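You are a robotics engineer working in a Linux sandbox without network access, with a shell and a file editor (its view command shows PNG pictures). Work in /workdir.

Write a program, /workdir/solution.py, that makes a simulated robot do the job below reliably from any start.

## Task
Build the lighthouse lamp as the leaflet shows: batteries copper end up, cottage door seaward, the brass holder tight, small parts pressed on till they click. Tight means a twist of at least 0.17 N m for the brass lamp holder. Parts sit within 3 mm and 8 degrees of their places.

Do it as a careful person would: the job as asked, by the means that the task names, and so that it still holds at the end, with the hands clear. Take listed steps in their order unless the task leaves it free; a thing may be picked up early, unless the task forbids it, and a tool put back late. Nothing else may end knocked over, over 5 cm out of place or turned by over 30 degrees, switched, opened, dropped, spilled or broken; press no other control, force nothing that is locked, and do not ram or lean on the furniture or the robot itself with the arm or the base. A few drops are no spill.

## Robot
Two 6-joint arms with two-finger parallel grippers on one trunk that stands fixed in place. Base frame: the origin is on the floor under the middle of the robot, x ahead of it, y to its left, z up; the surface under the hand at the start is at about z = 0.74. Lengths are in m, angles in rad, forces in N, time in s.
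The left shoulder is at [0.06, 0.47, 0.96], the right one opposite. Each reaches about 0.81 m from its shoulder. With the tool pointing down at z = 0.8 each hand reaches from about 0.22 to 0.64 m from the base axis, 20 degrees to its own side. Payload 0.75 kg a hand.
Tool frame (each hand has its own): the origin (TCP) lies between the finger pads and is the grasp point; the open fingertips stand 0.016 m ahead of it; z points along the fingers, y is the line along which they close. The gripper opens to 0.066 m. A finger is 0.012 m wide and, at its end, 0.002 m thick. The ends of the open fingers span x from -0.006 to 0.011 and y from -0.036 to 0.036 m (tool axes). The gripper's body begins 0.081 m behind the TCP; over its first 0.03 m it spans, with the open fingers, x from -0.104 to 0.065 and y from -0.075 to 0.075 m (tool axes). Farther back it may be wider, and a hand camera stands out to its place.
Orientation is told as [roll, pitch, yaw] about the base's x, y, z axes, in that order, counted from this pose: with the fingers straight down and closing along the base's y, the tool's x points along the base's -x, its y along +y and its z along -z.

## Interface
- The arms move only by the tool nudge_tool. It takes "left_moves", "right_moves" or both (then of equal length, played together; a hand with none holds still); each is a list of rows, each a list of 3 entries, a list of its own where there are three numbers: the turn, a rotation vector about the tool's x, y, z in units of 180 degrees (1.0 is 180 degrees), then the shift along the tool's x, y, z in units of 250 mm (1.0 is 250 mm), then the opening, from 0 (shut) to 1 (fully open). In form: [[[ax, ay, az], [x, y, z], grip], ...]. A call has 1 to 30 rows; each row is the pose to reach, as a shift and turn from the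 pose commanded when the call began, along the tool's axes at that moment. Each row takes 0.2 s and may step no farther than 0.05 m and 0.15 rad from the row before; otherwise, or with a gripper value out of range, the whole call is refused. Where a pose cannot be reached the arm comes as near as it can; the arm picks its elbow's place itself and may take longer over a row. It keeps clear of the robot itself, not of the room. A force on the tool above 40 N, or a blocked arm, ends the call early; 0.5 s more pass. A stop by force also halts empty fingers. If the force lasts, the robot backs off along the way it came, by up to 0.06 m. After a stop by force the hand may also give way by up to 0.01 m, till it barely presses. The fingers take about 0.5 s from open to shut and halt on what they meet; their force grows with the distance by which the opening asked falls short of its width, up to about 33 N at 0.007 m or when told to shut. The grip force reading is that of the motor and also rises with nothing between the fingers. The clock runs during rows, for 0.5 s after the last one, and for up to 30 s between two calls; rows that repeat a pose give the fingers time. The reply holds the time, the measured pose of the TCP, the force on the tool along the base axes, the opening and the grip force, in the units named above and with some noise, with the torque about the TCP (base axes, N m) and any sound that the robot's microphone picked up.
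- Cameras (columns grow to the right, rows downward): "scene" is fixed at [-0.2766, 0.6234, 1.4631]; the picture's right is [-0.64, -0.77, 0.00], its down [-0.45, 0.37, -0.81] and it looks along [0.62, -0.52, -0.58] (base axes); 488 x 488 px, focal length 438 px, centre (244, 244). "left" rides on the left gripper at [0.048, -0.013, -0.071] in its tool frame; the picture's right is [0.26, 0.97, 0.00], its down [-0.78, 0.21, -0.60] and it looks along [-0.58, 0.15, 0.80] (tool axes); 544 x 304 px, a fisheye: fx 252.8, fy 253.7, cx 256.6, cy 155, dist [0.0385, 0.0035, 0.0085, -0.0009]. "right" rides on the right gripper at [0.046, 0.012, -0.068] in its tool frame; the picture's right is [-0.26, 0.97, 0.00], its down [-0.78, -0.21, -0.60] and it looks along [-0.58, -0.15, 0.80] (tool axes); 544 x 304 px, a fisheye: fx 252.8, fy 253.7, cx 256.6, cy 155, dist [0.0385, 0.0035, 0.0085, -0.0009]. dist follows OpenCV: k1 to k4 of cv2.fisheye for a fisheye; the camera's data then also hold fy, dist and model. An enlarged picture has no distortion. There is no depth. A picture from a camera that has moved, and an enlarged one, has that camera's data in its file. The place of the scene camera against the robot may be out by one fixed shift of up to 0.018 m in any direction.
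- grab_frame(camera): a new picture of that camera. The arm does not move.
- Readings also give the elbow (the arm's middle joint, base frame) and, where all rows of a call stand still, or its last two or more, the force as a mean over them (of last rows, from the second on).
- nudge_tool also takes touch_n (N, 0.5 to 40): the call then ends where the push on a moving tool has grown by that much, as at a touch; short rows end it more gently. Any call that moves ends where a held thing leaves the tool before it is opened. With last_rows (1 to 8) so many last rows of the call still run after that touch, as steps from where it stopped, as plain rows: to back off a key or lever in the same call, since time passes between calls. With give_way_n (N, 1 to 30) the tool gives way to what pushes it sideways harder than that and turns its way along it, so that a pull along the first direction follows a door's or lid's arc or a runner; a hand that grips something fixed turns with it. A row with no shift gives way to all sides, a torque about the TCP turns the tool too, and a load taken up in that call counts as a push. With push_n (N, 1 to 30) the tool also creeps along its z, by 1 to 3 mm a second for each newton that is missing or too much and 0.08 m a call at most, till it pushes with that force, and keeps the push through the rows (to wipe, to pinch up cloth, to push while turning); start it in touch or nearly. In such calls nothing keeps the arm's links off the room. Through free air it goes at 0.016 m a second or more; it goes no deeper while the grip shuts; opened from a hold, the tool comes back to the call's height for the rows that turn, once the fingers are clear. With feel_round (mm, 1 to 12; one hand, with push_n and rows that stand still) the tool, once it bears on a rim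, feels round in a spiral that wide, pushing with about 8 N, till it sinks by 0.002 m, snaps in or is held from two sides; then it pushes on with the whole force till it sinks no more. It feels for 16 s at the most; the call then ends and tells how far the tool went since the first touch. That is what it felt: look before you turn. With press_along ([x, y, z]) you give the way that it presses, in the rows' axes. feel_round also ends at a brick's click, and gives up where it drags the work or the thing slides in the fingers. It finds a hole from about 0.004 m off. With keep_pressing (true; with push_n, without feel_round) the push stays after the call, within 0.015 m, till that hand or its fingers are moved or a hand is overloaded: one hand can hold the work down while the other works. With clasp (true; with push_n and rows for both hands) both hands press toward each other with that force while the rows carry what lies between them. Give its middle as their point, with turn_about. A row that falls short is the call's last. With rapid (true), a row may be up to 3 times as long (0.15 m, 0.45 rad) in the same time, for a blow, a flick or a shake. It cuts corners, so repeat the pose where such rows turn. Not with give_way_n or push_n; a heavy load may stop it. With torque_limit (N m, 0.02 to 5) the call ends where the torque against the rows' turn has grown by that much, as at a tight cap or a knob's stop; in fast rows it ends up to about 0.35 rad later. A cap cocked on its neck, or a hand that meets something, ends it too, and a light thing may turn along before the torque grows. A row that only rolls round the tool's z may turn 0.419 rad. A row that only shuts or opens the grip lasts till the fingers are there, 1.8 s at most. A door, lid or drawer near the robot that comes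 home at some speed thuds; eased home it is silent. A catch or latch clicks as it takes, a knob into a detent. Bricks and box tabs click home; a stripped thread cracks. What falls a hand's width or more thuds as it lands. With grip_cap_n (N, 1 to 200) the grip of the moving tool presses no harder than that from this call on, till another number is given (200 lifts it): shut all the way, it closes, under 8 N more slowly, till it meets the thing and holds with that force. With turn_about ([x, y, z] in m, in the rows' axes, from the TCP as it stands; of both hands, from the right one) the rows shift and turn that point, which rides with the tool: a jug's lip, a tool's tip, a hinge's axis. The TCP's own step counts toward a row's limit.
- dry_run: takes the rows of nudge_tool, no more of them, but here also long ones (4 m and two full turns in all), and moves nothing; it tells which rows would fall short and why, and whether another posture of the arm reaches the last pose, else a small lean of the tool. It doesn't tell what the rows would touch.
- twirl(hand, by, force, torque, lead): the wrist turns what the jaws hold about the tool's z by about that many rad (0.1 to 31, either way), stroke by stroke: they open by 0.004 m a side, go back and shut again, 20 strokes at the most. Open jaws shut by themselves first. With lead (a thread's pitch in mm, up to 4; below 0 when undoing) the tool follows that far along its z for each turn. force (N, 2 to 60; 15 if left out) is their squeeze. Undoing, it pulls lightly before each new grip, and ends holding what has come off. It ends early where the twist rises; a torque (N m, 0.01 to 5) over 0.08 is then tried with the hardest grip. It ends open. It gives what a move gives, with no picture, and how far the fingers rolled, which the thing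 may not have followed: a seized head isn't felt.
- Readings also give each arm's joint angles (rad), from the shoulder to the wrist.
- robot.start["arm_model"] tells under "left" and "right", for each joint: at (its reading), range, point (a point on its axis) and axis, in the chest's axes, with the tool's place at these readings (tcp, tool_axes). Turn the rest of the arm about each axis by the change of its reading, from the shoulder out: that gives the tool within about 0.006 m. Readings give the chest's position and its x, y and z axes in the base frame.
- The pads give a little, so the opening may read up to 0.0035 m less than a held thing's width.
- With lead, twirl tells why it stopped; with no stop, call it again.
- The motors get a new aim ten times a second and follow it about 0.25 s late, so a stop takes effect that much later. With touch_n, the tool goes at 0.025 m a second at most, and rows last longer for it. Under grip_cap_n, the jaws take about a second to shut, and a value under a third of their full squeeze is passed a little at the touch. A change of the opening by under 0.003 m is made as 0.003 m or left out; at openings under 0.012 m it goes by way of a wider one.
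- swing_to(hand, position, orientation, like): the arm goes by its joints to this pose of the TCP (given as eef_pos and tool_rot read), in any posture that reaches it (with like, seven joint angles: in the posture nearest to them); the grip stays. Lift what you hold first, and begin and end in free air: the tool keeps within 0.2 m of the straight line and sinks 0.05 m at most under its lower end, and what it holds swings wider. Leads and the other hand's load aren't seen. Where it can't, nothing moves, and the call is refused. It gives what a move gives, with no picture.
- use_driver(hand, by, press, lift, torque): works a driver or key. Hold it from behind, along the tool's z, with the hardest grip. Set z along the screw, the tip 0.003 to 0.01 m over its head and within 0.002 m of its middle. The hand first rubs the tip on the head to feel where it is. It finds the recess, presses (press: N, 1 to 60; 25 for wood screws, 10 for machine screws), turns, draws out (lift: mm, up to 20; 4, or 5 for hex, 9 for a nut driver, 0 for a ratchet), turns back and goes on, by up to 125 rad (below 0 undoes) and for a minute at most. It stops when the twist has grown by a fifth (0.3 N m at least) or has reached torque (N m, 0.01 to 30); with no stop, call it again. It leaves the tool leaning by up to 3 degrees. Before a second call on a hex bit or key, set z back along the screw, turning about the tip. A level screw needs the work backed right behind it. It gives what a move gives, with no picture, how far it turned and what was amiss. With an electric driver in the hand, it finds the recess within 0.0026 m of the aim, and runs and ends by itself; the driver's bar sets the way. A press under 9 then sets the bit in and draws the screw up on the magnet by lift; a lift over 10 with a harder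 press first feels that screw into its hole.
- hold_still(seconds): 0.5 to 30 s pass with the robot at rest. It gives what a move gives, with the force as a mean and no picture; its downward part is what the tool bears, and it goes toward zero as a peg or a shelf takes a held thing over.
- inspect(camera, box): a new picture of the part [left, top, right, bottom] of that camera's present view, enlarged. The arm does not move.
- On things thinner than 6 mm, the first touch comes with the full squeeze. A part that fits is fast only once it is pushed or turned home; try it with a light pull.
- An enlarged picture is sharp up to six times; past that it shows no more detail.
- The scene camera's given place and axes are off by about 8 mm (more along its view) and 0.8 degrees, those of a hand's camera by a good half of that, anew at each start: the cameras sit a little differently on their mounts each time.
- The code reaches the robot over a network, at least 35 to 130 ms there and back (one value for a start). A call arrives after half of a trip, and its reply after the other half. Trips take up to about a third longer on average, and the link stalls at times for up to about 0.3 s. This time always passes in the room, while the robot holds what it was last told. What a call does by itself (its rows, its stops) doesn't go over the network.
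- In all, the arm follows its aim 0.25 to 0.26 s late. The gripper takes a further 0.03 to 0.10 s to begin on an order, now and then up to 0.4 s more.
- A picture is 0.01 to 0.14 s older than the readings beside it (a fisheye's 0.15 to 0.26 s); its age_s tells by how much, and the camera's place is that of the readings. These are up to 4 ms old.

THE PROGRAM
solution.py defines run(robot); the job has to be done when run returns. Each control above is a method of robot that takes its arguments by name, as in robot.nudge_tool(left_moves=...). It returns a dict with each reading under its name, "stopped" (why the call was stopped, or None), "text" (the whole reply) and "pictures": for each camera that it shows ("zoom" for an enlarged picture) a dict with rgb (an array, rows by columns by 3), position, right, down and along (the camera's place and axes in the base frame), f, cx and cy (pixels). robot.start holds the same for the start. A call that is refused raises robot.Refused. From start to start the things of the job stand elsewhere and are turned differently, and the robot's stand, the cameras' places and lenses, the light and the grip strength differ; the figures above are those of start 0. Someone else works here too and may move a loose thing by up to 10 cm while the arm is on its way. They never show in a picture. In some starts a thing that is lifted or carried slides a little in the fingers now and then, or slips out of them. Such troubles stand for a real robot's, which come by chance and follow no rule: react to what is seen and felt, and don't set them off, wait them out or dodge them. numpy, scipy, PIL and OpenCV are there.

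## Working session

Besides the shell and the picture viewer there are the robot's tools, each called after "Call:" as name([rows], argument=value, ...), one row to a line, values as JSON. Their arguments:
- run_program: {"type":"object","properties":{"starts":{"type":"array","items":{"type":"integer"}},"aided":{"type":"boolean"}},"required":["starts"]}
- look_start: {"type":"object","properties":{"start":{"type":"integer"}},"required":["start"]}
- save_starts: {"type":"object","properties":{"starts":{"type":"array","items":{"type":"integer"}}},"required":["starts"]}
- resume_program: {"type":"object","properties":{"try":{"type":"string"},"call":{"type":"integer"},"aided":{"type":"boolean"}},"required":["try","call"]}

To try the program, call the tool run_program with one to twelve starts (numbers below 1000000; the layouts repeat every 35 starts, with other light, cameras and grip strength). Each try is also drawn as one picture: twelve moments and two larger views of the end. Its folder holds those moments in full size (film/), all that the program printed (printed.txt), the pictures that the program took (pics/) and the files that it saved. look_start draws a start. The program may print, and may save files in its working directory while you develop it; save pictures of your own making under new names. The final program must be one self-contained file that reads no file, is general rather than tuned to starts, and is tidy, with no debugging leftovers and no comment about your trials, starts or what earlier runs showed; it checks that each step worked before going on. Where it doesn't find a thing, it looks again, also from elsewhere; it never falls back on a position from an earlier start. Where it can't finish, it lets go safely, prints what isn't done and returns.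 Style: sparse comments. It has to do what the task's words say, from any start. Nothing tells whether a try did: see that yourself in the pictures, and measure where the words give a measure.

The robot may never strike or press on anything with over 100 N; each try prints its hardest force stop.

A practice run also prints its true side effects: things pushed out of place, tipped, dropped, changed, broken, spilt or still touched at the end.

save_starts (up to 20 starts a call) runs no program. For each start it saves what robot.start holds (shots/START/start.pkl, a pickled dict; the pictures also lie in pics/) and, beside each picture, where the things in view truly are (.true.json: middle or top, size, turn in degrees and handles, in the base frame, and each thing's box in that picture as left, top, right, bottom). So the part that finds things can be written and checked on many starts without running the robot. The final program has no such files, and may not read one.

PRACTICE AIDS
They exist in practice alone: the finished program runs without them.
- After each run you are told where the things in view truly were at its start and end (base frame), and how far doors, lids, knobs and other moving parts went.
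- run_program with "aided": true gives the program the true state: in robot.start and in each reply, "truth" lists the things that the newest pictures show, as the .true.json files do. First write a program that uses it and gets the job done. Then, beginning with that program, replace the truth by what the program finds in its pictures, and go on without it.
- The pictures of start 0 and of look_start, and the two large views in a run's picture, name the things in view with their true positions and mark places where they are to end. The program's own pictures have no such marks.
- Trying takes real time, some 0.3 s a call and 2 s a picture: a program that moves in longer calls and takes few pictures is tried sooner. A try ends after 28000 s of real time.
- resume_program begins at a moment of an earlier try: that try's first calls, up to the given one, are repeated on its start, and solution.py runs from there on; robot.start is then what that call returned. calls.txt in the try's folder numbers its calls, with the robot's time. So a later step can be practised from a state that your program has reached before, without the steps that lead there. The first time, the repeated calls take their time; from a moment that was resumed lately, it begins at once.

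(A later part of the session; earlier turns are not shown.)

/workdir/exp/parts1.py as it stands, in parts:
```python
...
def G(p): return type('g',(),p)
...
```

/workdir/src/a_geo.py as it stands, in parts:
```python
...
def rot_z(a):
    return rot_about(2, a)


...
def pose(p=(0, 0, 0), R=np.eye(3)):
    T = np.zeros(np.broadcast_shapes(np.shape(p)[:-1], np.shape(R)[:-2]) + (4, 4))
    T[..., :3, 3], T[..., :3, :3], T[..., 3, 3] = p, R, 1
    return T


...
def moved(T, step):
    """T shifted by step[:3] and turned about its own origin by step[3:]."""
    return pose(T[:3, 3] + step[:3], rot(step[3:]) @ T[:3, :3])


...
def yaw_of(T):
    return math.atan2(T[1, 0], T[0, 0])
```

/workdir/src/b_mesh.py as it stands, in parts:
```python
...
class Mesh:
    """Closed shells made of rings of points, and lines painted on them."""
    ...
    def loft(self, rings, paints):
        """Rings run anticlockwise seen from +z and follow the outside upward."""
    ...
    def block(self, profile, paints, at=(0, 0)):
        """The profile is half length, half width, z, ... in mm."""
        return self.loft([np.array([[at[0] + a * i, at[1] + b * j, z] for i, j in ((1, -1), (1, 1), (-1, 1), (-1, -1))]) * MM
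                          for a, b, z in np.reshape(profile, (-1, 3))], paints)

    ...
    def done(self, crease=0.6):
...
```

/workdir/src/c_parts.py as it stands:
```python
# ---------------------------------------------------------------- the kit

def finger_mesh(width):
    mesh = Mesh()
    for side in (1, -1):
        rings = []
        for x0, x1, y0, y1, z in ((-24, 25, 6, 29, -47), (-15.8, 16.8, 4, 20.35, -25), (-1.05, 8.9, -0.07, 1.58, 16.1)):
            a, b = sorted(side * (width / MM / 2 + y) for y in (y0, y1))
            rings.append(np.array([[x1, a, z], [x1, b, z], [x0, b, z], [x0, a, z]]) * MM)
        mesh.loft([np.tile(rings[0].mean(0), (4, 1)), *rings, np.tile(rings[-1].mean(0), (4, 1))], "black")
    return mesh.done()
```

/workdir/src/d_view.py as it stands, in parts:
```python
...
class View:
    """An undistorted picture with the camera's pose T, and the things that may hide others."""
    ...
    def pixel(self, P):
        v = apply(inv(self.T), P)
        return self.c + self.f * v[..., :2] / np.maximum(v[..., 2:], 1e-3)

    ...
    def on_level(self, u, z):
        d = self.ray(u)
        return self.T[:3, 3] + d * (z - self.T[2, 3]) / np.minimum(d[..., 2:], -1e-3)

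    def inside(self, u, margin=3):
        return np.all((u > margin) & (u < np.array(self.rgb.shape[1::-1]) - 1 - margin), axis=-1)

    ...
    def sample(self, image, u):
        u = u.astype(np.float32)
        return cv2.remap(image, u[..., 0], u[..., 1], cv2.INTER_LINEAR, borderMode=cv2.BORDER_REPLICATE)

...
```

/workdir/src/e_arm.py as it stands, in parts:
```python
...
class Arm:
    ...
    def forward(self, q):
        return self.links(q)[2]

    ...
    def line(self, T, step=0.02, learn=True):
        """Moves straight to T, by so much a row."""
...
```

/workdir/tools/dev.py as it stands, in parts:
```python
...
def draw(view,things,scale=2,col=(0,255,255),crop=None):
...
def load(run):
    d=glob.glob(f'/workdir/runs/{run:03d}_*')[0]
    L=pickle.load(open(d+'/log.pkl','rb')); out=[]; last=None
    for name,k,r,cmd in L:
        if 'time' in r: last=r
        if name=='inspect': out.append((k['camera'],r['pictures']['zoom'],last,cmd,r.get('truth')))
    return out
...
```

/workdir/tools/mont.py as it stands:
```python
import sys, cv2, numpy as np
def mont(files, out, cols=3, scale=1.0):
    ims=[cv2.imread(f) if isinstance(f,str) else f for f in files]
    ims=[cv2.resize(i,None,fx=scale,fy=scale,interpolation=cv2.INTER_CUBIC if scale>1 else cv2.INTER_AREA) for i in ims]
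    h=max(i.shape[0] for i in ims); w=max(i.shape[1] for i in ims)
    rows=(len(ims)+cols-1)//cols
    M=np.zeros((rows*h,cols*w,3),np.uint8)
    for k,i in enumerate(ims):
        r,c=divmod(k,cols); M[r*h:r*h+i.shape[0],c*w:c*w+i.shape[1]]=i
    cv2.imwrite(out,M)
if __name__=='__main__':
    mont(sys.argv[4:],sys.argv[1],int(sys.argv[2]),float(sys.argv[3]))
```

Call:
run_program(starts=[1,2,3,4,5,6,7,8], aided=true)

```text
start 1: the program ran to its end; ended at 93 s after 66 calls; force stops 0; side effects: none; picture: runs/011_start1/film.png
truly, at the start (base frame, m): tower ring middle [0.583, 0.261, 0.754], turned -14.0 degrees; tower ring middle [0.236, 0.201, 0.754], turned -34.0 degrees; tower ring middle [0.499, 0.581, 0.754], turned -4.0 degrees; tower ring middle [0.327, 0.309, 0.754], turned 2.0 degrees; tower ring middle [0.398, 0.54, 0.754], turned 44.0 degrees; night light battery middle [0.228, -0.027, 0.765], turned -49.0 degrees; night light battery middle [0.481, -0.005, 0.765], turned -42.0 degrees; night light battery middle [0.323, -0.021, 0.765], turned -134.0 degrees; lighthouse gallery middle [0.309, 0.521, 0.749], turned 133.0 degrees; lantern glass middle [0.549, 0.442, 0.767], turned 35.0 degrees; lantern dome middle [0.355, 0.395, 0.759], turned -51.0 degrees; toy cottage middle [0.313, -0.096, 0.769], turned -102.0 degrees; cottage roof middle [0.415, -0.207, 0.758], turned 4.0 degrees; brass lamp holder middle [0.517, 0.239, 0.751], turned -80.0 degrees; night light bulb middle [0.538, -0.004, 0.748], turned 164.0 degrees; brass finial middle [0.512, 0.101, 0.747], turned -48.0 degrees
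truly, at the end (base frame, m): tower ring middle [0.583, 0.261, 0.754], turned -14.0 degrees; tower ring middle [0.236, 0.201, 0.754], turned -34.0 degrees; tower ring middle [0.499, 0.581, 0.754], turned -4.0 degrees; tower ring middle [0.327, 0.309, 0.754], turned 2.0 degrees; tower ring middle [0.398, 0.54, 0.754], turned 44.0 degrees; night light battery middle [0.228, -0.027, 0.765], turned -49.0 degrees; night light battery middle [0.481, -0.005, 0.765], turned -42.0 degrees; night light battery middle [0.323, -0.021, 0.765], turned -134.0 degrees; lighthouse gallery middle [0.309, 0.521, 0.749], turned 133.0 degrees; lantern glass middle [0.549, 0.442, 0.767], turned 35.0 degrees; lantern dome middle [0.355, 0.395, 0.759], turned -51.0 degrees; toy cottage middle [0.313, -0.096, 0.769], turned -102.0 degrees; cottage roof middle [0.415, -0.207, 0.758], turned 4.0 degrees; brass lamp holder middle [0.517, 0.239, 0.751], turned -80.0 degrees; night light bulb middle [0.538, -0.004, 0.748], turned 164.0 degrees; brass finial middle [0.512, 0.101, 0.747], turned -48.0 degrees

start 2: the program ran to its end; ended at 92 s after 66 calls; force stops 0; side effects: none; picture: runs/011_start2/film.png
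truly, at the start (base frame, m): tower ring middle [0.404, 0.139, 0.754], turned 101.0 degrees; tower ring middle [0.29, 0.115, 0.754], turned -61.0 degrees; tower ring middle [0.564, 0.233, 0.754], turned 18.0 degrees; tower ring middle [0.379, 0.271, 0.754], turned 68.0 degrees; tower ring middle [0.311, 0.381, 0.754], turned -51.0 degrees; night light battery middle [0.437, -0.521, 0.765], turned -3.0 degrees; night light battery middle [0.565, -0.1, 0.765], turned -65.0 degrees; night light battery middle [0.565, -0.056, 0.765], turned 116.0 degrees; lighthouse gallery middle [0.556, 0.414, 0.749], turned -99.0 degrees; lantern glass middle [0.47, 0.233, 0.767], turned 100.0 degrees; lantern dome middle [0.267, 0.238, 0.759], turned 149.0 degrees; toy cottage middle [0.436, -0.264, 0.769], turned -52.0 degrees; cottage roof middle [0.435, -0.372, 0.758], turned -157.0 degrees; brass lamp holder middle [0.563, 0.035, 0.751], turned 26.0 degrees; night light bulb middle [0.616, -0.282, 0.748], turned -161.0 degrees; brass finial middle [0.633, 0.027, 0.747], turned -32.0 degrees
truly, at the end (base frame, m): tower ring middle [0.404, 0.139, 0.754], turned 101.0 degrees; tower ring middle [0.29, 0.115, 0.754], turned -61.0 degrees; tower ring middle [0.564, 0.233, 0.754], turned 18.0 degrees; tower ring middle [0.379, 0.271, 0.754], turned 68.0 degrees; tower ring middle [0.311, 0.381, 0.754], turned -51.0 degrees; night light battery middle [0.437, -0.521, 0.765], turned -3.0 degrees; night light battery middle [0.565, -0.1, 0.765], turned -65.0 degrees; night light battery middle [0.565, -0.056, 0.765], turned 116.0 degrees; lighthouse gallery middle [0.556, 0.414, 0.749], turned -99.0 degrees; lantern glass middle [0.47, 0.233, 0.767], turned 100.0 degrees;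 lantern dome middle [0.267, 0.238, 0.759], turned 149.0 degrees; toy cottage middle [0.436, -0.264, 0.769], turned -52.0 degrees; cottage roof middle [0.435, -0.372, 0.758], turned -157.0 degrees; brass lamp holder middle [0.563, 0.035, 0.751], turned 26.0 degrees; night light bulb middle [0.616, -0.282, 0.748], turned -161.0 degrees; brass finial middle [0.633, 0.027, 0.747], turned -32.0 degrees

start 3: the program ran to its end; ended at 91 s after 66 calls; force stops 0; side effects: none; picture: runs/011_start3/film.png
truly, at the start (base frame, m): tower ring middle [0.58, 0.474, 0.754], turned 10.0 degrees; tower ring middle [0.342, 0.079, 0.754], turned 121.0 degrees; tower ring middle [0.618, 0.22, 0.754], turned -27.0 degrees; tower ring middle [0.669, 0.423, 0.754], turned -165.0 degrees; tower ring middle [0.327, 0.304, 0.754], turned -72.0 degrees; night light battery middle [0.748, -0.244, 0.765], turned -48.0 degrees; night light battery middle [0.637, -0.063, 0.765], turned 180.0 degrees; night light battery middle [0.759, -0.337, 0.765], turned -140.0 degrees; lighthouse gallery middle [0.424, 0.39, 0.749], turned -14.0 degrees; lantern glass middle [0.542, 0.249, 0.767], turned 94.0 degrees; lantern dome middle [0.407, 0.196, 0.759], turned -126.0 degrees; toy cottage middle [0.343, -0.311, 0.769], turned 30.0 degrees; cottage roof middle [0.501, -0.396, 0.758], turned -49.0 degrees; brass lamp holder middle [0.575, 0.378, 0.751], turned 170.0 degrees; night light bulb middle [0.604, -0.005, 0.748], turned 6.0 degrees; brass finial middle [0.349, -0.009, 0.747], turned -147.0 degrees
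truly, at the end (base frame, m): tower ring middle [0.58, 0.474, 0.754], turned 10.0 degrees; tower ring middle [0.342, 0.079, 0.754], turned 121.0 degrees; tower ring middle [0.618, 0.22, 0.754], turned -27.0 degrees; tower ring middle [0.669, 0.423, 0.754], turned -165.0 degrees; tower ring middle [0.327, 0.304, 0.754], turned -72.0 degrees; night light battery middle [0.748, -0.244, 0.765], turned -48.0 degrees; night light battery middle [0.637, -0.063, 0.765], turned 180.0 degrees; night light battery middle [0.759, -0.337, 0.765], turned -140.0 degrees; lighthouse gallery middle [0.424, 0.39, 0.749], turned -14.0 degrees; lantern glass middle [0.542, 0.249, 0.767], turned 94.0 degrees; lantern dome middle [0.407, 0.196, 0.759], turned -126.0 degrees; toy cottage middle [0.343, -0.311, 0.769], turned 30.0 degrees; cottage roof middle [0.501, -0.396, 0.758], turned -49.0 degrees; brass lamp holder middle [0.575, 0.378, 0.751], turned 170.0 degrees; night light bulb middle [0.604, -0.005, 0.748], turned 6.0 degrees; brass finial middle [0.349, -0.009, 0.747], turned -147.0 degrees

start 4: the program ran to its end; ended at 95 s after 66 calls; force stops 0; side effects: none; picture: runs/011_start4/film.png
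truly, at the start (base frame, m): tower ring middle [0.441, 0.447, 0.754], turned 105.0 degrees; tower ring middle [0.251, 0.418, 0.754], turned -62.0 degrees; tower ring middle [0.248, 0.577, 0.754], turned 8.0 degrees; tower ring middle [0.35, 0.454, 0.754], turned -82.0 degrees; tower ring middle [0.528, 0.288, 0.754], turned 131.0 degrees; night light battery middle [0.239, -0.017, 0.765], turned 142.0 degrees; night light battery middle [0.496, -0.03, 0.765], turned 124.0 degrees; night light battery middle [0.38, -0.067, 0.765], turned 131.0 degrees; lighthouse gallery middle [0.437, 0.276, 0.749], turned -132.0 degrees; lantern glass middle [0.683, 0.385, 0.767], turned 111.0 degrees; lantern dome middle [0.226, 0.213, 0.759], turned -49.0 degrees; toy cottage middle [0.578, 0.022, 0.769], turned -35.0 degrees; cottage roof middle [0.375, -0.268, 0.758], turned 23.0 degrees; brass lamp holder middle [0.313, 0.322, 0.751], turned -25.0 degrees; night light bulb middle [0.599, -0.195, 0.748], turned -99.0 degrees; brass finial middle [0.548, 0.204, 0.747], turned -70.0 degrees
truly, at the end (base frame, m): tower ring middle [0.441, 0.447, 0.754], turned 105.0 degrees; tower ring middle [0.251, 0.418, 0.754], turned -62.0 degrees; tower ring middle [0.248, 0.577, 0.754], turned 8.0 degrees; tower ring middle [0.35, 0.454, 0.754], turned -82.0 degrees; tower ring middle [0.528, 0.288, 0.754], turned 131.0 degrees; night light battery middle [0.239, -0.017, 0.765], turned 142.0 degrees; night light battery middle [0.496, -0.03, 0.765], turned 124.0 degrees; night light battery middle [0.38, -0.067, 0.765], turned 131.0 degrees; lighthouse gallery middle [0.437, 0.276, 0.749], turned -132.0 degrees; lantern glass middle [0.683, 0.385, 0.767], turned 111.0 degrees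; lantern dome middle [0.226, 0.213, 0.759], turned -49.0 degrees; toy cottage middle [0.578, 0.022, 0.769], turned -35.0 degrees; cottage roof middle [0.375, -0.268, 0.758], turned 23.0 degrees; brass lamp holder middle [0.313, 0.322, 0.751], turned -25.0 degrees; night light bulb middle [0.599, -0.195, 0.748], turned -99.0 degrees; brass finial middle [0.548, 0.204, 0.747], turned -70.0 degrees

start 5: the program ran to its end; ended at 94 s after 66 calls; force stops 0; side effects: none; picture: runs/011_start5/film.png
truly, at the start (base frame, m): tower ring middle [0.578, 0.216, 0.754], turned -131.0 degrees; tower ring middle [0.378, 0.156, 0.754], turned -157.0 degrees; tower ring middle [0.583, 0.453, 0.754], turned 66.0 degrees; tower ring middle [0.587, 0.07, 0.754], turned 157.0 degrees; tower ring middle [0.41, 0.391, 0.754], turned -137.0 degrees; night light battery middle [0.609, -0.176, 0.765], turned 6.0 degrees; night light battery middle [0.624, -0.037, 0.765], turned -112.0 degrees; night light battery middle [0.491, -0.137, 0.765], turned 5.0 degrees; lighthouse gallery middle [0.419, 0.28, 0.749], turned -107.0 degrees; lantern glass middle [0.577, 0.358, 0.767], turned 84.0 degrees; lantern dome middle [0.279, 0.259, 0.759], turned -160.0 degrees; toy cottage middle [0.312, -0.139, 0.769], turned 87.0 degrees; cottage roof middle [0.534, -0.438, 0.758], turned 163.0 degrees; brass lamp holder middle [0.356, -0.051, 0.751], turned 97.0 degrees; night light bulb middle [0.578, -0.062, 0.748], turned 15.0 degrees; brass finial middle [0.25, 0.052, 0.747], turned 131.0 degrees
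truly, at the end (base frame, m): tower ring middle [0.578, 0.216, 0.754], turned -131.0 degrees; tower ring middle [0.378, 0.156, 0.754], turned -157.0 degrees; tower ring middle [0.587, 0.07, 0.754], turned 157.0 degrees; tower ring middle [0.41, 0.391, 0.754], turned -137.0 degrees; night light battery middle [0.609, -0.176, 0.765], turned 6.0 degrees; night light battery middle [0.624, -0.037, 0.765], turned -112.0 degrees; night light battery middle [0.491, -0.137, 0.765], turned 5.0 degrees; lighthouse gallery middle [0.419, 0.28, 0.749], turned -107.0 degrees; lantern glass middle [0.577, 0.358, 0.767], turned 84.0 degrees; lantern dome middle [0.279, 0.259, 0.759], turned -160.0 degrees; toy cottage middle [0.312, -0.139, 0.769], turned 87.0 degrees; cottage roof middle [0.534, -0.438, 0.758], turned 163.0 degrees; brass lamp holder middle [0.356, -0.051, 0.751], turned 97.0 degrees; night light bulb middle [0.578, -0.062, 0.748], turned 15.0 degrees; brass finial middle [0.25, 0.052, 0.747], turned 131.0 degrees; toy buoy middle [0.44, -0.16, 0.748], turned 1.0 degrees

start 6: the program ran to its end; ended at 94 s after 66 calls; force stops 0; side effects: none; picture: runs/011_start6/film.png
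truly, at the start (base frame, m): tower ring middle [0.387, 0.423, 0.754], turned 23.0 degrees; tower ring middle [0.291, 0.408, 0.754], turned 27.0 degrees; tower ring middle [0.528, 0.435, 0.754], turned 154.0 degrees; tower ring middle [0.543, 0.269, 0.754], turned -1.0 degrees; tower ring middle [0.463, 0.613, 0.754], turned 34.0 degrees; night light battery middle [0.578, -0.215, 0.765], turned -84.0 degrees; night light battery middle [0.564, 0.047, 0.765], turned 84.0 degrees; night light battery middle [0.307, -0.088, 0.765], turned -109.0 degrees; lighthouse gallery middle [0.25, 0.312, 0.749], turned 8.0 degrees; lantern glass middle [0.26, 0.509, 0.767], turned 39.0 degrees; lantern dome middle [0.409, 0.515, 0.759], turned 142.0 degrees; toy cottage middle [0.254, 0.113, 0.769], turned -131.0 degrees; cottage roof middle [0.457, -0.362, 0.758], turned 123.0 degrees; brass lamp holder middle [0.559, 0.157, 0.751], turned 112.0 degrees; night light bulb middle [0.333, -0.148, 0.748], turned 92.0 degrees; brass finial middle [0.378, 0.281, 0.747], turned 174.0 degrees
truly, at the end (base frame, m): tower ring middle [0.387, 0.423, 0.754], turned 23.0 degrees; tower ring middle [0.291, 0.408, 0.754], turned 27.0 degrees; tower ring middle [0.528, 0.435, 0.754], turned 154.0 degrees; tower ring middle [0.543, 0.269, 0.754], turned -1.0 degrees; tower ring middle [0.463, 0.613, 0.754], turned 34.0 degrees; night light battery middle [0.578, -0.215, 0.765], turned -84.0 degrees; night light battery middle [0.564, 0.047, 0.765], turned 84.0 degrees; night light battery middle [0.307, -0.088, 0.765], turned -109.0 degrees; lighthouse gallery middle [0.25, 0.312, 0.749], turned 8.0 degrees; lantern glass middle [0.26, 0.509, 0.767], turned 39.0 degrees; lantern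 dome middle [0.409, 0.515, 0.759], turned 142.0 degrees; toy cottage middle [0.254, 0.113, 0.769], turned -131.0 degrees; cottage roof middle [0.457, -0.362, 0.758], turned 123.0 degrees; brass lamp holder middle [0.559, 0.157, 0.751], turned 112.0 degrees; night light bulb middle [0.333, -0.148, 0.748], turned 92.0 degrees; brass finial middle [0.378, 0.281, 0.747], turned 174.0 degrees

start 7: the program ran to its end; ended at 94 s after 66 calls; force stops 0; side effects: none; picture: runs/011_start7/film.png
truly, at the start (base frame, m): tower ring middle [0.401, 0.564, 0.754], turned 170.0 degrees; tower ring middle [0.316, 0.051, 0.754], turned 86.0 degrees; tower ring middle [0.463, 0.446, 0.754], turned 93.0 degrees; tower ring middle [0.275, 0.396, 0.754], turned -179.0 degrees; tower ring middle [0.308, 0.236, 0.754], turned 122.0 degrees; night light battery middle [0.644, -0.048, 0.765], turned -98.0 degrees; night light battery middle [0.343, -0.207, 0.765], turned -21.0 degrees; night light battery middle [0.267, -0.174, 0.765], turned 24.0 degrees; lighthouse gallery middle [0.594, 0.396, 0.749], turned -162.0 degrees; lantern glass middle [0.488, 0.323, 0.767], turned -17.0 degrees; lantern dome middle [0.408, 0.269, 0.759], turned 99.0 degrees; toy cottage middle [0.448, -0.117, 0.769], turned -105.0 degrees; cottage roof middle [0.458, -0.291, 0.758], turned 43.0 degrees; brass lamp holder middle [0.588, 0.137, 0.751], turned 64.0 degrees; night light bulb middle [0.54, -0.037, 0.748], turned 79.0 degrees; brass finial middle [0.606, 0.272, 0.747], turned -64.0 degrees
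truly, at the end (base frame, m): tower ring middle [0.401, 0.564, 0.754], turned 170.0 degrees; tower ring middle [0.316, 0.051, 0.754], turned 86.0 degrees; tower ring middle [0.463, 0.446, 0.754], turned 93.0 degrees; tower ring middle [0.275, 0.396, 0.754], turned -179.0 degrees; tower ring middle [0.308, 0.236, 0.754], turned 122.0 degrees; night light battery middle [0.644, -0.048, 0.765], turned -98.0 degrees; night light battery middle [0.343, -0.207, 0.765], turned -21.0 degrees; night light battery middle [0.267, -0.174, 0.765], turned 24.0 degrees; lighthouse gallery middle [0.594, 0.396, 0.749], turned -162.0 degrees; lantern glass middle [0.488, 0.323, 0.767], turned -17.0 degrees; lantern dome middle [0.408, 0.269, 0.759], turned 99.0 degrees; toy cottage middle [0.448, -0.117, 0.769], turned -105.0 degrees; cottage roof middle [0.458, -0.291, 0.758], turned 43.0 degrees; brass lamp holder middle [0.588, 0.137, 0.751], turned 64.0 degrees; night light bulb middle [0.54, -0.037, 0.748], turned 79.0 degrees; brass finial middle [0.606, 0.272, 0.747], turned -64.0 degrees

start 8: the program ran to its end; ended at 97 s after 66 calls; force stops 0; side effects: none; picture: runs/011_start8/film.png
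truly, at the start (base frame, m): tower ring middle [0.524, 0.337, 0.754], turned -3.0 degrees; tower ring middle [0.416, 0.341, 0.754], turned -67.0 degrees; tower ring middle [0.324, 0.477, 0.754], turned -21.0 degrees; tower ring middle [0.337, 0.323, 0.754], turned 77.0 degrees; tower ring middle [0.339, 0.17, 0.754], turned 86.0 degrees; night light battery middle [0.636, -0.298, 0.765], turned -162.0 degrees; night light battery middle [0.324, -0.31, 0.765], turned 75.0 degrees; night light battery middle [0.62, -0.333, 0.765], turned -58.0 degrees; lighthouse gallery middle [0.52, 0.153, 0.749], turned 1.0 degrees; lantern glass middle [0.594, 0.177, 0.767], turned -41.0 degrees; lantern dome middle [0.516, 0.414, 0.759], turned -98.0 degrees; toy cottage middle [0.264, -0.317, 0.769], turned -99.0 degrees; cottage roof middle [0.442, -0.445, 0.758], turned -59.0 degrees; brass lamp holder middle [0.423, 0.164, 0.751], turned -163.0 degrees; night light bulb middle [0.369, -0.359, 0.748], turned -99.0 degrees; brass finial middle [0.629, -0.103, 0.747], turned -68.0 degrees
truly, at the end (base frame, m): tower ring middle [0.524, 0.337, 0.754], turned -3.0 degrees; tower ring middle [0.416, 0.341, 0.754], turned -67.0 degrees; tower ring middle [0.324, 0.477, 0.754], turned -21.0 degrees; tower ring middle [0.337, 0.323, 0.754], turned 77.0 degrees; tower ring middle [0.339, 0.17, 0.754], turned 86.0 degrees; night light battery middle [0.636, -0.298, 0.765], turned -162.0 degrees; night light battery middle [0.324, -0.31, 0.765], turned 75.0 degrees; night light battery middle [0.62, -0.333, 0.765], turned -58.0 degrees; lighthouse gallery middle [0.52, 0.153, 0.749], turned 1.0 degrees; lantern glass middle [0.594, 0.177, 0.767], turned -41.0 degrees; lantern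 dome middle [0.516, 0.414, 0.759], turned -98.0 degrees; toy cottage middle [0.264, -0.317, 0.769], turned -99.0 degrees; cottage roof middle [0.442, -0.445, 0.758], turned -59.0 degrees; brass lamp holder middle [0.423, 0.164, 0.751], turned -163.0 degrees; night light bulb middle [0.369, -0.359, 0.748], turned -99.0 degrees; brass finial middle [0.629, -0.103, 0.747], turned -68.0 degrees
```

```bash
cd /workdir; cat exp/parts3.py | head -70; cat > v/cmd.py <<'E'
import sys; sys.path.insert(0,'/workdir/tools')
from dev import *
D=load(8); N=pickle.load(open('runs/008_start1/names.pkl','rb'))
ims=[D[i][1]['rgb'][100:444,100:444,::-1] for i,n in enumerate(N) if n in('holder','finial','boat','bulb','chimney','buoy')]
mont(ims,'v/g.png',8,.68)
E
python3 v/cmd.py
```

```text
from parts2 import *
def grp(name,build,p,fix,P,T,rs=(8,6,4,3,3,3)):
    V=views7(np.array(P)); m=build(p); m.done(getattr(m,'crease',.6)); T1=shifted(T,[.005,0,-.005])
    F=[Fit(v,m,T1,[.003]*3+[.02,.02,.1],(16,12,8,4,3)) for v in V]; ok=[f.score>.6 for f in F]; V=[v for v,k in zip(V,ok) if k]
    T1=moved(T,np.median([gap(f.T,T) for f,k in zip(F,ok) if k],0))
    print(name,len(V),end=' '); p,Ts=shape_fit(build,p,[k for k in p if k not in fix],V,[T1]*len(V),spread=[.01]*3+[.001,.001,.1],reaches=rs,groups=[0]*len(V),psig=2); print('   ',gap(Ts[0],T)*1e3)
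grp('holder',holder,dict(r0=7,z0=7,R=11.2,h=22,hr=4,c=.8),['h'],[.517,.239,.751],up(.517,.239))
grp('ring59',ring,dict(R=29,R2=27,h1=22,R3=22.5,h=28,cz=2,cr=2,hr=7.8),[],[.583,.261,.754],up(.583,.261))
grp('battery',battery,dict(R=7.,z1=33,z2=48.5,r=2.4,h=50),[],[.481,-.005,.765],up(.481,-.005))
grp('boat',boat,dict(a0=22,c0=9,b0=7,a=30,c=11,b=10,z1=13,ca=9,cb=6.5,h=21,cx=0),[],[.58,.125,.75],up(.576,.125,-2))
```

View /workdir/v/g.png

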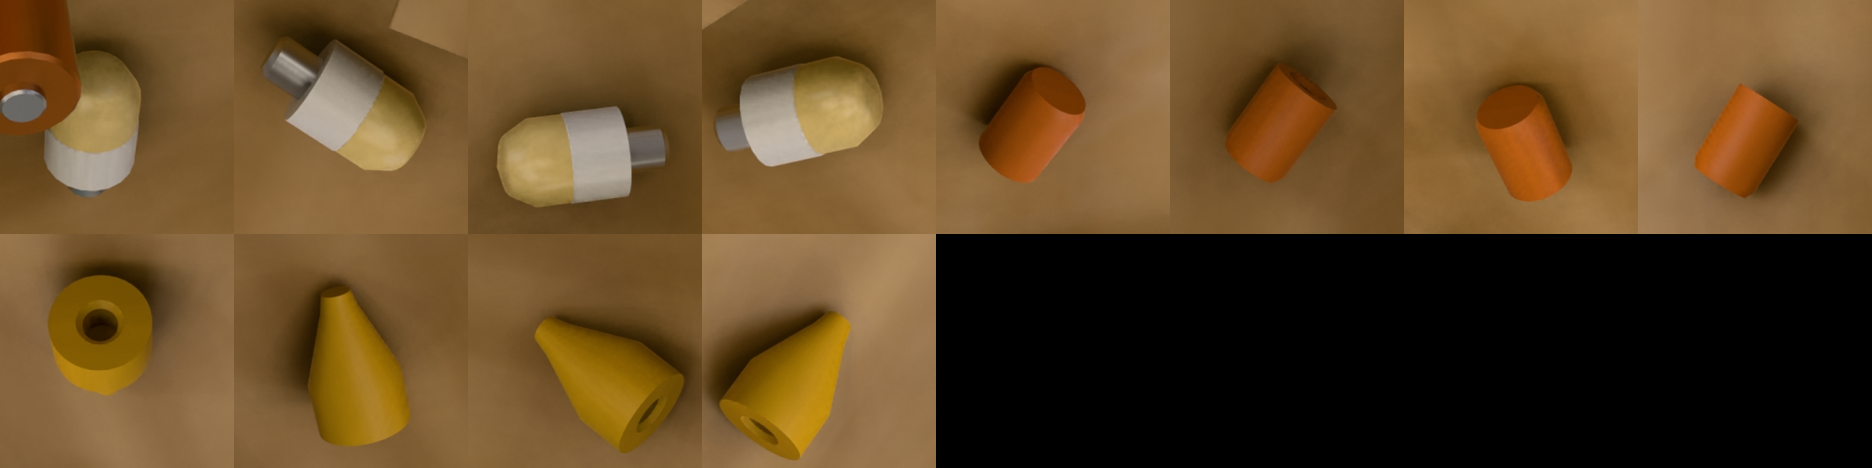

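```bash
cd /workdir; sed -n 1,40p exp/parts2.py | cut -c1-260; python3 - <<'E'
s=open('/workdir/src/c_parts.py').read()
s=s[:s.index('def finger_mesh')]+s[s.index('def finger_mesh'):].rstrip()+'''


def circle(x, y, r, z):
    t = np.linspace(0, 2 * math.pi, 25)
    return np.c_[x + r * np.cos(t), y + r * np.sin(t), np.full(25, z)]


ROD, CELLS, BUOY_PEG, BOAT_PEG = (18, 56), (24.15, -46), (-46, 12), (-43, -50)


def base_mesh():
    mesh = Mesh().block([0, 0, 2.5, 65.4, 102.5, 2.5, 67.4, 104.5, 4.5, 67.4, 104.5, 18.9, 67.3, 104.4, 19.4,
                         66.5, 103.6, 21.1, 64.4, 101.5, 22, 0, 0, 22], ["sand"] * 4 + ["land"] * 3)
    mesh.lathe([0, 21.9, 34.6, 21.9, 34.6, 27, 24.1, 27, 24.1, 31.8, 0, 31.8], "stone", ROD)
    mesh.lathe([0, 31.7, 2.8, 31.7, 2.8, 159.4, 1.8, 160.4, 0, 160.4], "brass", ROD, 16)
    mesh.block([0, 0, 21.9, 20.45, 34.4, 21.9, 20.45, 34.4, 38, 0, 0, 38], "black", CELLS)
    for k in (-22, 0, 22):
        mesh.line(circle(CELLS[0], CELLS[1] + k, 7.57, 38))
    for peg in (BUOY_PEG, BOAT_PEG):
        mesh.lathe([0, 21.9, 2.65, 21.9, 2.65, 28.8, 0, 28.8], "brass", peg, 12)
    y = np.linspace(-101, 101, 61)
    mesh.line(np.c_[-21.5 - 2.05 * np.sin(y * math.pi / 35), y, np.full(61, 22)])
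    mesh.line(np.c_[-28.55 - 1.64 * np.cos(y * math.pi / 26.25 - 0.32), y, np.full(61, 22)])
    return mesh.done(0.9)


def ring_mesh(r, paint):
    return Mesh().lathe([8, 6, r - 4.2, 6, r - 4.2, 0, r, 0, r - 2, 22, r - 6.5, 22, r - 6.5, 26, r - 8.5, 28, 8, 28, 8, 6], paint).done()


def glass_mesh():
    mesh = Mesh()
    for z in (0, 50):
        mesh.lathe([17.8, z, 21, z, 21, z + 4, 17.8, z + 4, 17.8, z], "black")
    return mesh.done()


def cottage_mesh():
    mesh = Mesh().block([34.7, 20.7, 0, 39, 25, 0, 39, 25, 58.6, 34.7, 20.7, 58.6, 34.7, 20.7, 0], "white")
    return mesh.done()


def boat_mesh():
    def plan(a, c, b, z):
        return np.array([[a, 0, z], [c, b, z], [-c, b, z], [-a, 0, z], [-c, -b, z], [c, -b, z]]) * MM
    mesh = Mesh().loft([plan(0, 0, 0, 0), plan(23, 9, 7.3, 0), plan(33, 13, 10.5, 15), plan(0, 0, 0, 15)], "blue")
    return mesh.block([0, 0, 14.9, 11.5, 7, 14.9, 11.5, 7, 21, 0, 0, 21], "white", (-2, 0)).done()


def rack_mesh():
    mesh = Mesh().block([0, 0, 0, 89, 24.5, 0, 89, 24.5, 14.5, 0, 0, 14.5], "wood")
    for x, r in ((-65, 7.5), (-21.5, 7.5), (22, 7.5), (65, 4.7)):
        mesh.line(circle(x, 0, r, 14.5))
    return mesh.done()


def lathe(profile, paints):
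    return Mesh().lathe(profile, paints, n=24).done()


BASE = base_mesh()
MESHES = {
    "battery": lathe([0, 0, 6.9, 0, 6.9, 33, 6.9, 48.3, 2.4, 48.3, 2.4, 50, 0, 50], ["navy", "navy", "copper", "copper", "steel", "steel"]),
    "buoy": lathe([0, 9, 3.4, 9, 3.4, 1.25, 4.65, 0, 10, 0, 10, 11, 4, 26, 3, 30, 0, 30], "yellow"),
    "boat": boat_mesh(),
    "cottage": cottage_mesh(),
    "roof": Mesh().block([0, 0, 0, 34, 20, 0, 34, 20, 7.3, 43, 27.9, 7.3, 43, 27.9, 15.3, 43, 8, 29.4, 0, 0, 29.4], "slate")
                  .lathe([0, 29.3, 2.85, 29.3, 2.85, 37, 0, 37], "brass", n=12).done(0.5),
    "chimney": lathe([0, 9, 3.3, 9, 3.3, 1.2, 4.5, 0, 7, 0, 7, 18.4, 0, 18.4], "orange"),
    "ring 59": ring_mesh(29, "white"), "ring 55": ring_mesh(27, "red"), "ring 51": ring_mesh(25, "white"),
    "ring 47": ring_mesh(23, "red"), "ring 43": ring_mesh(21, "white"),
    "gallery": lathe([4, 0, 21, 0, 28, 7, 28, 18.8, 23.6, 18.8, 21.7, 16.9, 21.7, 11.5, 4, 11.5, 4, 0], "black"),
    "holder": lathe([0, 0, 8.4, 0, 8.4, 9, 11.7, 9, 11.7, 22, 4.2, 22, 4.2, 14, 0, 14], "brass"),
    "bulb": lathe([0, 0, 4, 0, 4, 7, 8, 7, 8, 17, 8, 23, 4.8, 29, 0, 30], ["steel", "steel", "white", "white", "cream", "cream", "cream"]),
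    "glass": glass_mesh(),
    "dome": Mesh().lathe([0, 0, 17, 0, 17, 7, 25, 7, 25, 16, 17.6, 24.5, 8, 29.3, 0, 30.3], "red")
                  .lathe([0, 30, 2.9, 30, 2.9, 38, 0, 38], "brass", n=12).done(),
    "finial": lathe([0, 9, 3.3, 9, 3.3, 1.2, 4.5, 0, 6.8, 0, 6.8, 11.5, 3.5, 17.2, 0, 20], "brass"),
    "rack": rack_mesh(),
}


'''
open('/workdir/src/c_parts.py','w').write(s)
E
cat >> tools/dev.py <<'E'
class Dummy:
    def __init__(s,start): s.start=start
def load_survey(d):
    S=pickle.load(open(d+'/survey.pkl','rb')); n=int(d.split('start')[-1].split('_')[0])
    st=dict(S['start']); st['pictures']=pickle.load(open(f'/workdir/shots/{n%35}/start.pkl','rb'))['pictures']
    arms={h:Arm(Dummy(st),h) for h in ('left','right')}
    for h,a in arms.items(): a.told_mount=a.mount=S['mount'][h]
    return arms,[unpack(p,arms) for p in S['views']],st
def unpack(p,arms):
    v=View(dict(rgb=cv2.imdecode(p['png'],1),f=p['f'],cx=p['c'][0]+.5,cy=p['c'][1]+.5),p['T'])
    v.arm,v.width,v.read,v.tag=arms[p['hand']],p['width'],p['read'],p.get('tag')
    return v.arm.aim(v)
E
cat > v/cmd.py <<'E'
import sys; sys.path.insert(0,'/workdir/tools')
from dev import *
import copy,time
for s in range(1,9):
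    arms,V,st=load_survey(f'runs/011_start{s}')
    for h,a in arms.items():
        vs=[v for v in V if v.arm is a and v.tag=='survey']
        clean=np.sort(np.stack([v.rgb for v in vs]),0)[-3]
        dark=cv2.GaussianBlur(clean.mean(2),(0,0),1.5); thr=.5*np.percentile(dark,80)
        pic=dict(f=vs[0].f,cx=vs[0].c[0]+.5,cy=vs[0].c[1]+.5)
        m=finger_mesh(vs[0].width); T0=np.eye(4)
        b=View(dict(pic,rgb=np.repeat(((dark>thr)*150+20)[...,None],3,2).astype(np.uint8)),a.told_mount)
        Tc=pose([0,0,0])
        F=Fit(b,m,Tc,[.005]*3+[.012]*3,(60,40,20,10,5))
        v=View(dict(pic,rgb=clean),a.told_mount); G=Fit(v,m,Tc,[.005]*3+[.012]*3,(5,3,3),start=F.T)
        M=inv(G.T)@a.told_mount
        v2=[v for v in V if v.arm is a and v.tag=='finger'][0]; v2.T=M; v2.blockers=[]; H=Fit(v2,finger_mesh(v2.width),Tc,[.005]*3+[.012]*3,(5,3,3))
        print(s,h,round(F.score,2),round(G.score,2),(M[:3,3]*1e3).round(1),(gap(M,a.told_mount)*1e3).round(1),'chk',(gap(H.T,Tc)*1e3).round(1),np.ptp([v.c for v in vs],axis=0).max().round(3))
mont([draw(v,[(m,G.T)],1)],'v/g.png',1)
E
python3 v/cmd.py
```

```text
from parts1 import *
def roof(p):
    g=G(p); m=Mesh().block([0,0,0,g.a0,g.b0,0,g.a0,g.b0,g.z0,g.a,g.b,g.z0,g.a,g.b,g.z1,g.a,g.b2,g.z2,0,0,g.z2],'g')
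    m.crease=.25
    return m.lathe([0,g.z2-1,g.pr,g.z2-1,g.pr,g.h-.7,g.pr-.7,g.h,0,g.h],'b',(g.px,0),24)
def jig(p):
    g=G(p); m=Mesh().block([0,0,0,g.a,g.b,0,g.a,g.b,g.h,0,0,g.h],'j'); t=np.linspace(0,2*np.pi,25)
    for x,r in ((g.x0,g.r0),(g.x1,g.r1),(g.x2,g.r2),(g.x3,g.r3)): m.line(np.c_[x+r*np.cos(t),r*np.sin(t),t*0+g.h])
    return m
def boat(p):
    g=G(p)
    def hull(a,c,b,z): return np.array([[a,0,z],[c,b,z],[-c,b,z],[-a,0,z],[-c,-b,z],[c,-b,z]])*MM
    m=Mesh().loft([hull(0,0,0,0),hull(g.a0,g.c0,g.b0,0),hull(g.a,g.c,g.b,g.z1),hull(0,0,0,g.z1)],'u')
    m.crease=.3
    return m.block([0,0,g.z1-1,g.ca,g.cb,g.z1-1,g.ca,g.cb,g.h,0,0,g.h],'w',(g.cx,0))
def tri(V,test):
    A=np.zeros((3,3)); b=np.zeros(3)
    for v in V:
        c=v.rgb.astype(float)+1; n,lab,st,ce=cv2.connectedComponentsWithStats(test(c).astype(np.uint8))
        k=1+np.argmax(st[1:,4]/(50+np.linalg.norm(ce[1:]-272,axis=1))); d=unit(v.ray(ce[k])); M=np.eye(3)-np.outer(d,d); A+=M; b+=M@v.T[:3,3]
    return np.linalg.solve(A,b)
def search(V,m,make,args):
    return max(((sum(Fit(v,m,make(a),[.003]*3+[.05]*3,(30,15,8,4)).score for v in V),a) for a in args))
if __name__=='__main__':
    I=[]
    I+=do('roof',roof,dict(a0=34,b0=20,z0=7,a=43,b=28,z1=15,b2=8.5,z2=29,pr=2.9,h=37,px=0),['a','a0','b0','h'],views('roof'),up(.415,-.207,4))
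    p=dict(r0=4,z0=7,R=8,z1=16,z2=23,r3=6,z3=28,r4=2.5,h=30)
    I+=do('bulb',bulb,p,['h'],views('bulb')[1:],lying(.538,-.004,.748,search(views('bulb')[1:],bulb(p).done(),lambda a:lying(.538,-.004,.748,a,30),range(0,360,20))[1],30),tilt=.1)
    V=views('chimney'); c=tri(V,lambda c:(c[...,0]>1.9*c[...,1])&(c[...,0]>90)); p=dict(hr=3,R=7,h=20)
    a=search(V,chimney(p).done(),lambda a:lying(*c,a,20),range(0,360,20)); print(c,a)
    I+=do('chimney',chimney,p,['R','hr'],V,lying(*c,a[1],20),tilt=.1)
    V=views('buoy'); c=tri(V,lambda c:(c[...,1]>4*c[...,2])&(c[...,0]>90)); p=dict(hr=3,c=1.2,R=10,r1=10,z1=12,r2=3,z2=28,r3=2.5,h=30)
    a=search(V,buoy(p).done(),lambda a:lying(*c,a,26,100),range(0,360,15)); print(c,a)
    I+=do('buoy',buoy,p,['R'],V,lying(*c,a[1],26,100),tilt=.15)
    V=views7(np.array([.512,.101,.747])); p=dict(hr=3,c=1,R=7,z1=12,r2=4.5,z2=17,r3=1,h=20)
    a=search(V[:6],finial(p).done(),lambda a:lying(.514,.098,.747,a,20),range(0,360,20)); print(a)
    I+=do('finial',finial,p,['h'],V,lying(.514,.098,.747,a[1],20),tilt=.1,rs=(5,4,3,3),pre=False)
    V=views7(np.array([.58,.125,.75])); c=tri(V[:20],lambda c:(c[...,2]>2.2*c[...,0])&(c[...,2]>60)&(c[...,2]>1.5*c[...,1])); p=dict(a0=22,c0=9,b0=7,a=30,c=11,b=10,z1=13,ca=9,cb=6.5,h=21,cx=0)
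    a=search(V[:6],boat(p).done(.3),lambda a:up(.582,.125,a),range(-40,40,10)); print(c,a)
    I+=do('boat',boat,p,[],V,up(.582,.125,a[1]),rs=(10,8,6,5,4,3,3))
1 left 0.89 0.97 [ 42.4 -14.5 -69. ] [-5.7 -0.7  1.5 -3.3 -0.9  2.5] chk [-0.  -0.1 -0.2 -2.1 -2.7 -2.3] 0.0
1 right 0.88 0.95 [ 50.1  16.3 -66.5] [2.  3.5 4.5 2.8 0.9 0.3] chk [ 0.   0.1 -0.2  1.5  0.1  3.3] 0.0
2 left 0.88 0.97 [ 49.4 -11.5 -66.9] [-0.1  1.2  3.3  0.   7.  -4.3] chk [ 0.1 -0.1 -0.4 -2.4 -2.4 -2.9] 0.0
2 right 0.84 0.93 [ 48.7   9.4 -76.5] [ 0.7 -3.6 -5.6  1.4 10.9 -3.9] chk [-0.   0.   0.   2.8 -2.7  1.6] 0.0
3 left 0.87 0.97 [ 50.3 -13.1 -72.2] [ 3.2 -0.6 -1.7  4.7 -2.2 -1.9] chk [ 0.1 -0.1 -0.4 -1.3  0.6 -2.6] 0.0
3 right 0.87 0.95 [ 47.   15.6 -75.1] [-0.9  3.2 -3.6  4.8  3.8 -0.2] chk [ 0.1  0.1 -0.4  0.8  0.6  2.8] 0.0
4 left 0.87 0.97 [ 48.5 -13.6 -72.4] [ 1.5 -0.4 -1.9  6.  12.3 -1.2] chk [-0.  -0.  -0.1 -1.4  0.4 -2.1] 0.0
4 right 0.89 0.98 [ 43.4  11.8 -67.9] [-4.5 -0.5  3.5  8.2  9.3 -4.8] chk [ 0.   0.  -0.2  1.9 -1.8  1.9] 0.0
5 left 0.87 0.95 [ 50.5 -14.8 -74.3] [ 1.2 -2.  -4.   0.  -1.9  0.3] chk [ 0.1 -0.1 -0.3 -0.5  0.8 -2.8] 0.0
5 right 0.76 0.83 [ 49.   20.1 -79.6] [ 0.8  7.  -8.3 -1.8  1.7  7. ] chk [ 0.1  0.  -0.4  0.3 -2.   0.5] 0.0
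6 left 0.89 0.99 [ 41.4  -9.5 -68.1] [ -7.4   2.9   2.6 -11.6  -1.1  -0.8] chk [-0.  -0.1 -0.2 -3.  -3.5 -2. ] 0.0
6 right 0.89 0.98 [ 44.   11.4 -64. ] [-4.1 -1.7  7.1 -0.3  4.9  4.8] chk [ 0.   0.1 -0.3  2.1 -1.4  1.8] 0.0
7 left 0.89 0.99 [ 42.4 -10.8 -65.9] [-4.6  1.   4.6 -1.9  0.4  3.7] chk [ 0.  -0.1 -0.2 -2.7 -2.  -2.2] 0.0
7 right 0.89 0.97 [ 41.6  16.1 -72.3] [-5.6  3.6 -1.2 11.2  8.4  0.8] chk [ 0.   0.1 -0.3  1.   0.4  2.1] 0.0
8 left 0.87 0.95 [ 49.4 -11.2 -72.5] [ 2.   1.  -2.1  0.5 -4.9  0.2] chk [-0.  -0.  -0.2 -2.6 -0.6 -2.2] 0.0
8 right 0.88 0.97 [ 46.8  15.8 -68.9] [-0.7  3.1  2.3 -1.6 15.2  7.2] chk [ 0.1  0.1 -0.3  1.6  0.5  3. ] 0.0
```

```bash
cd /workdir; cat > exp/cal1.py <<'E'
import sys; sys.path.insert(0,'/workdir/tools')
from dev import *
import time
def mount(a,vs):
    clean=np.sort(np.stack([v.rgb for v in vs]),0)[-3]
    dark=cv2.GaussianBlur(clean.mean(2),(0,0),1.5); thr=.5*np.percentile(dark,80)
    pic=dict(f=vs[0].f,cx=vs[0].c[0]+.5,cy=vs[0].c[1]+.5); m=finger_mesh(vs[0].width); Tc=np.eye(4)
    F=Fit(View(dict(pic,rgb=np.repeat(((dark>thr)*150+20)[...,None],3,2).astype(np.uint8)),a.told_mount),m,Tc,[.005]*3+[.012]*3,(60,40,20,10,5))
    G=Fit(View(dict(pic,rgb=clean),a.told_mount),m,Tc,[.005]*3+[.012]*3,(5,3,3),start=F.T)
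    a.mount=inv(G.T)@a.told_mount
    a.wood=np.median(np.concatenate([v.rgb[:150].reshape(-1,3)[::7] for v in vs]),0)
def locate(v):
    l=np.log(cv2.GaussianBlur(v.rgb,(0,0),1).astype(np.float32)+8)-np.log(v.arm.wood+8).astype(np.float32); u,w=l[...,0]-l[...,1],l[...,2]-l[...,1]
    land=(u<-.27)&(u>-.6)&(w<.15); sea=(u<-.5)&(w>.45)
    g=np.arange(-.3,.3,.004); c=v.on_level(v.c*0+(272,200),.762); P=np.stack(np.broadcast_arrays(c[0]+g[:,None],c[1]+g[None,:],.762),-1)
    px=v.pixel(P); ok=v.inside(px); M=v.sample(np.dstack([land,sea]).astype(np.float32),px)*ok[...,None]
    t=np.arange(-.14,.141,.004); G=np.stack(np.broadcast_arrays(t[:,None],t[None,:]),-1); best=(0,)
    for yaw in np.radians(np.arange(-180,180,7.5)):
        L=G@rot_z(yaw)[:2,:2]; ins=(abs(L)<(.067,.104)).all(-1); free=(np.hypot(L[...,0]-.018,L[...,1]-.056)>.035)&~(abs(L-(.024,-.046))<(.02,.034)).all(-1)
        K=np.dstack([ins&free&(L[...,0]>-.022),ins&(L[...,0]<-.028)]).astype(np.float32)*2-1
        R=cv2.matchTemplate(M,K,cv2.TM_CCORR)+M.sum()*0; R=cv2.matchTemplate(M,K+.5,cv2.TM_CCORR); i,j=np.unravel_index(R.argmax(),R.shape)
        if R[i,j]>best[0]: best=(R[i,j],pose([c[0]+g[i+35],c[1]+g[j+35],TABLE],rot_z(yaw)))
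    return best
def calibrate(arms,obs,B):
    def res(x):
        Bx=pose([x[0],x[1],TABLE],rot_z(x[2])); out=[]
        for k,a in enumerate(arms.values()):
            off,dm=x[3+12*k:9+12*k],x[9+12*k:15+12*k]; out+=[off/.05,dm/([.0004]*3+[.003]*3)]
            for v,rel in obs:
                if v.arm is a: out.append(gap(a.forward(v.read+off)@moved(a.mount,dm)@rel,Bx)/([.0007]*3+[.003]*3))
        return np.concatenate(out)
    r=least_squares(res,np.r_[B[:2,3],yaw_of(B),np.zeros(24)],loss='soft_l1',f_scale=2); x=r.x
    for k,a in enumerate(arms.values()): a.offsets=x[3+12*k:9+12*k]; a.mount=moved(a.mount,x[9+12*k:15+12*k])
    return pose([x[0],x[1],TABLE],rot_z(x[2])),np.sqrt(np.mean(r.fun**2))
def prepare(d):
    arms,V,st=load_survey(d)
    for a in arms.values(): mount(a,[v for v in V if v.arm is a and v.tag=='survey'])
    obs=[]
    for v in V:
        v.arm.aim(v)
        if v.tag=='base':
            s,T=locate(v); F=Fit(v,BASE,T,[.02]*3+[.06]*3,(24,16,10,6,3,3)); print(round(F.score,2),end=' ')
            if F.score>.6: obs.append((v,inv(v.T)@F.T)); B=F.T
    B,rms=calibrate(arms,obs,B)
    for v in V: v.arm.aim(v)
    print('| base',B[:2,3].round(3),round(math.degrees(yaw_of(B)),1),'rms',round(rms,2),[(a.offsets*1e3).round().astype(int).tolist() for a in arms.values()])
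    return arms,V,B
if __name__=='__main__':
    for s in range(1,9):
        arms,V,B=prepare(f'/workdir/runs/011_start{s}')
        pickle.dump(({h:(a.offsets,a.mount,a.wood) for h,a in arms.items()},B),open(f'/workdir/runs/011_start{s}/cal.pkl','wb'))
E
time python3 exp/cal1.py
```

```text
0.97 0.96 0.94 0.97 0.97 0.95 0.95 0.89 | base [0.408 0.154] -0.2 rms 2.14 [[-32, -21, 25, 78, -33, -14], [-8, 38, -58, 21, 49, 44]]
0.98 0.97 0.97 0.99 0.95 0.89 0.97 0.98 | base [ 0.454 -0.051] 0.5 rms 1.53 [[11, -5, 7, -29, 29, 29], [3, -24, 38, 11, -20, 104]]
0.97 0.95 0.97 0.9 0.96 0.91 0.97 0.97 | base [ 0.502 -0.   ] -0.4 rms 1.41 [[10, -30, 48, -50, -8, 22], [-7, -28, 41, 39, -2, 18]]
0.98 0.92 0.97 0.93 0.96 0.9 0.95 0.98 | base [0.403 0.104] 0.1 rms 1.49 [[-23, -16, 26, 57, 2, -7], [17, 17, -36, -17, 36, 51]]
0.98 0.95 0.98 0.93 0.93 0.88 0.97 0.98 | base [0.457 0.006] 0.7 rms 1.22 [[-4, -21, 35, 28, -12, -15], [12, -17, 25, 18, -46, 111]]
0.98 0.95 0.95 0.93 0.96 0.92 0.95 0.88 | base [0.402 0.099] 0.2 rms 1.86 [[-24, -4, 7, 42, 12, -55], [21, -35, 56, -15, -50, 31]]
0.97 0.96 0.97 0.97 0.98 0.94 0.98 0.95 | base [0.462 0.101] 0.3 rms 0.96 [[10, 2, -6, -24, 5, -9], [4, 27, -42, -26, 26, -90]]
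0.98 0.9 0.97 0.98 0.96 0.97 0.97 0.99 | base [ 0.468 -0.003] -0.9 rms 0.81 [[-26, 15, -29, 48, -35, 38], [-53, -12, 8, 111, 12, -31]]
real	0m29.498s
user	0m36.345s
sys	0m0.372s
```

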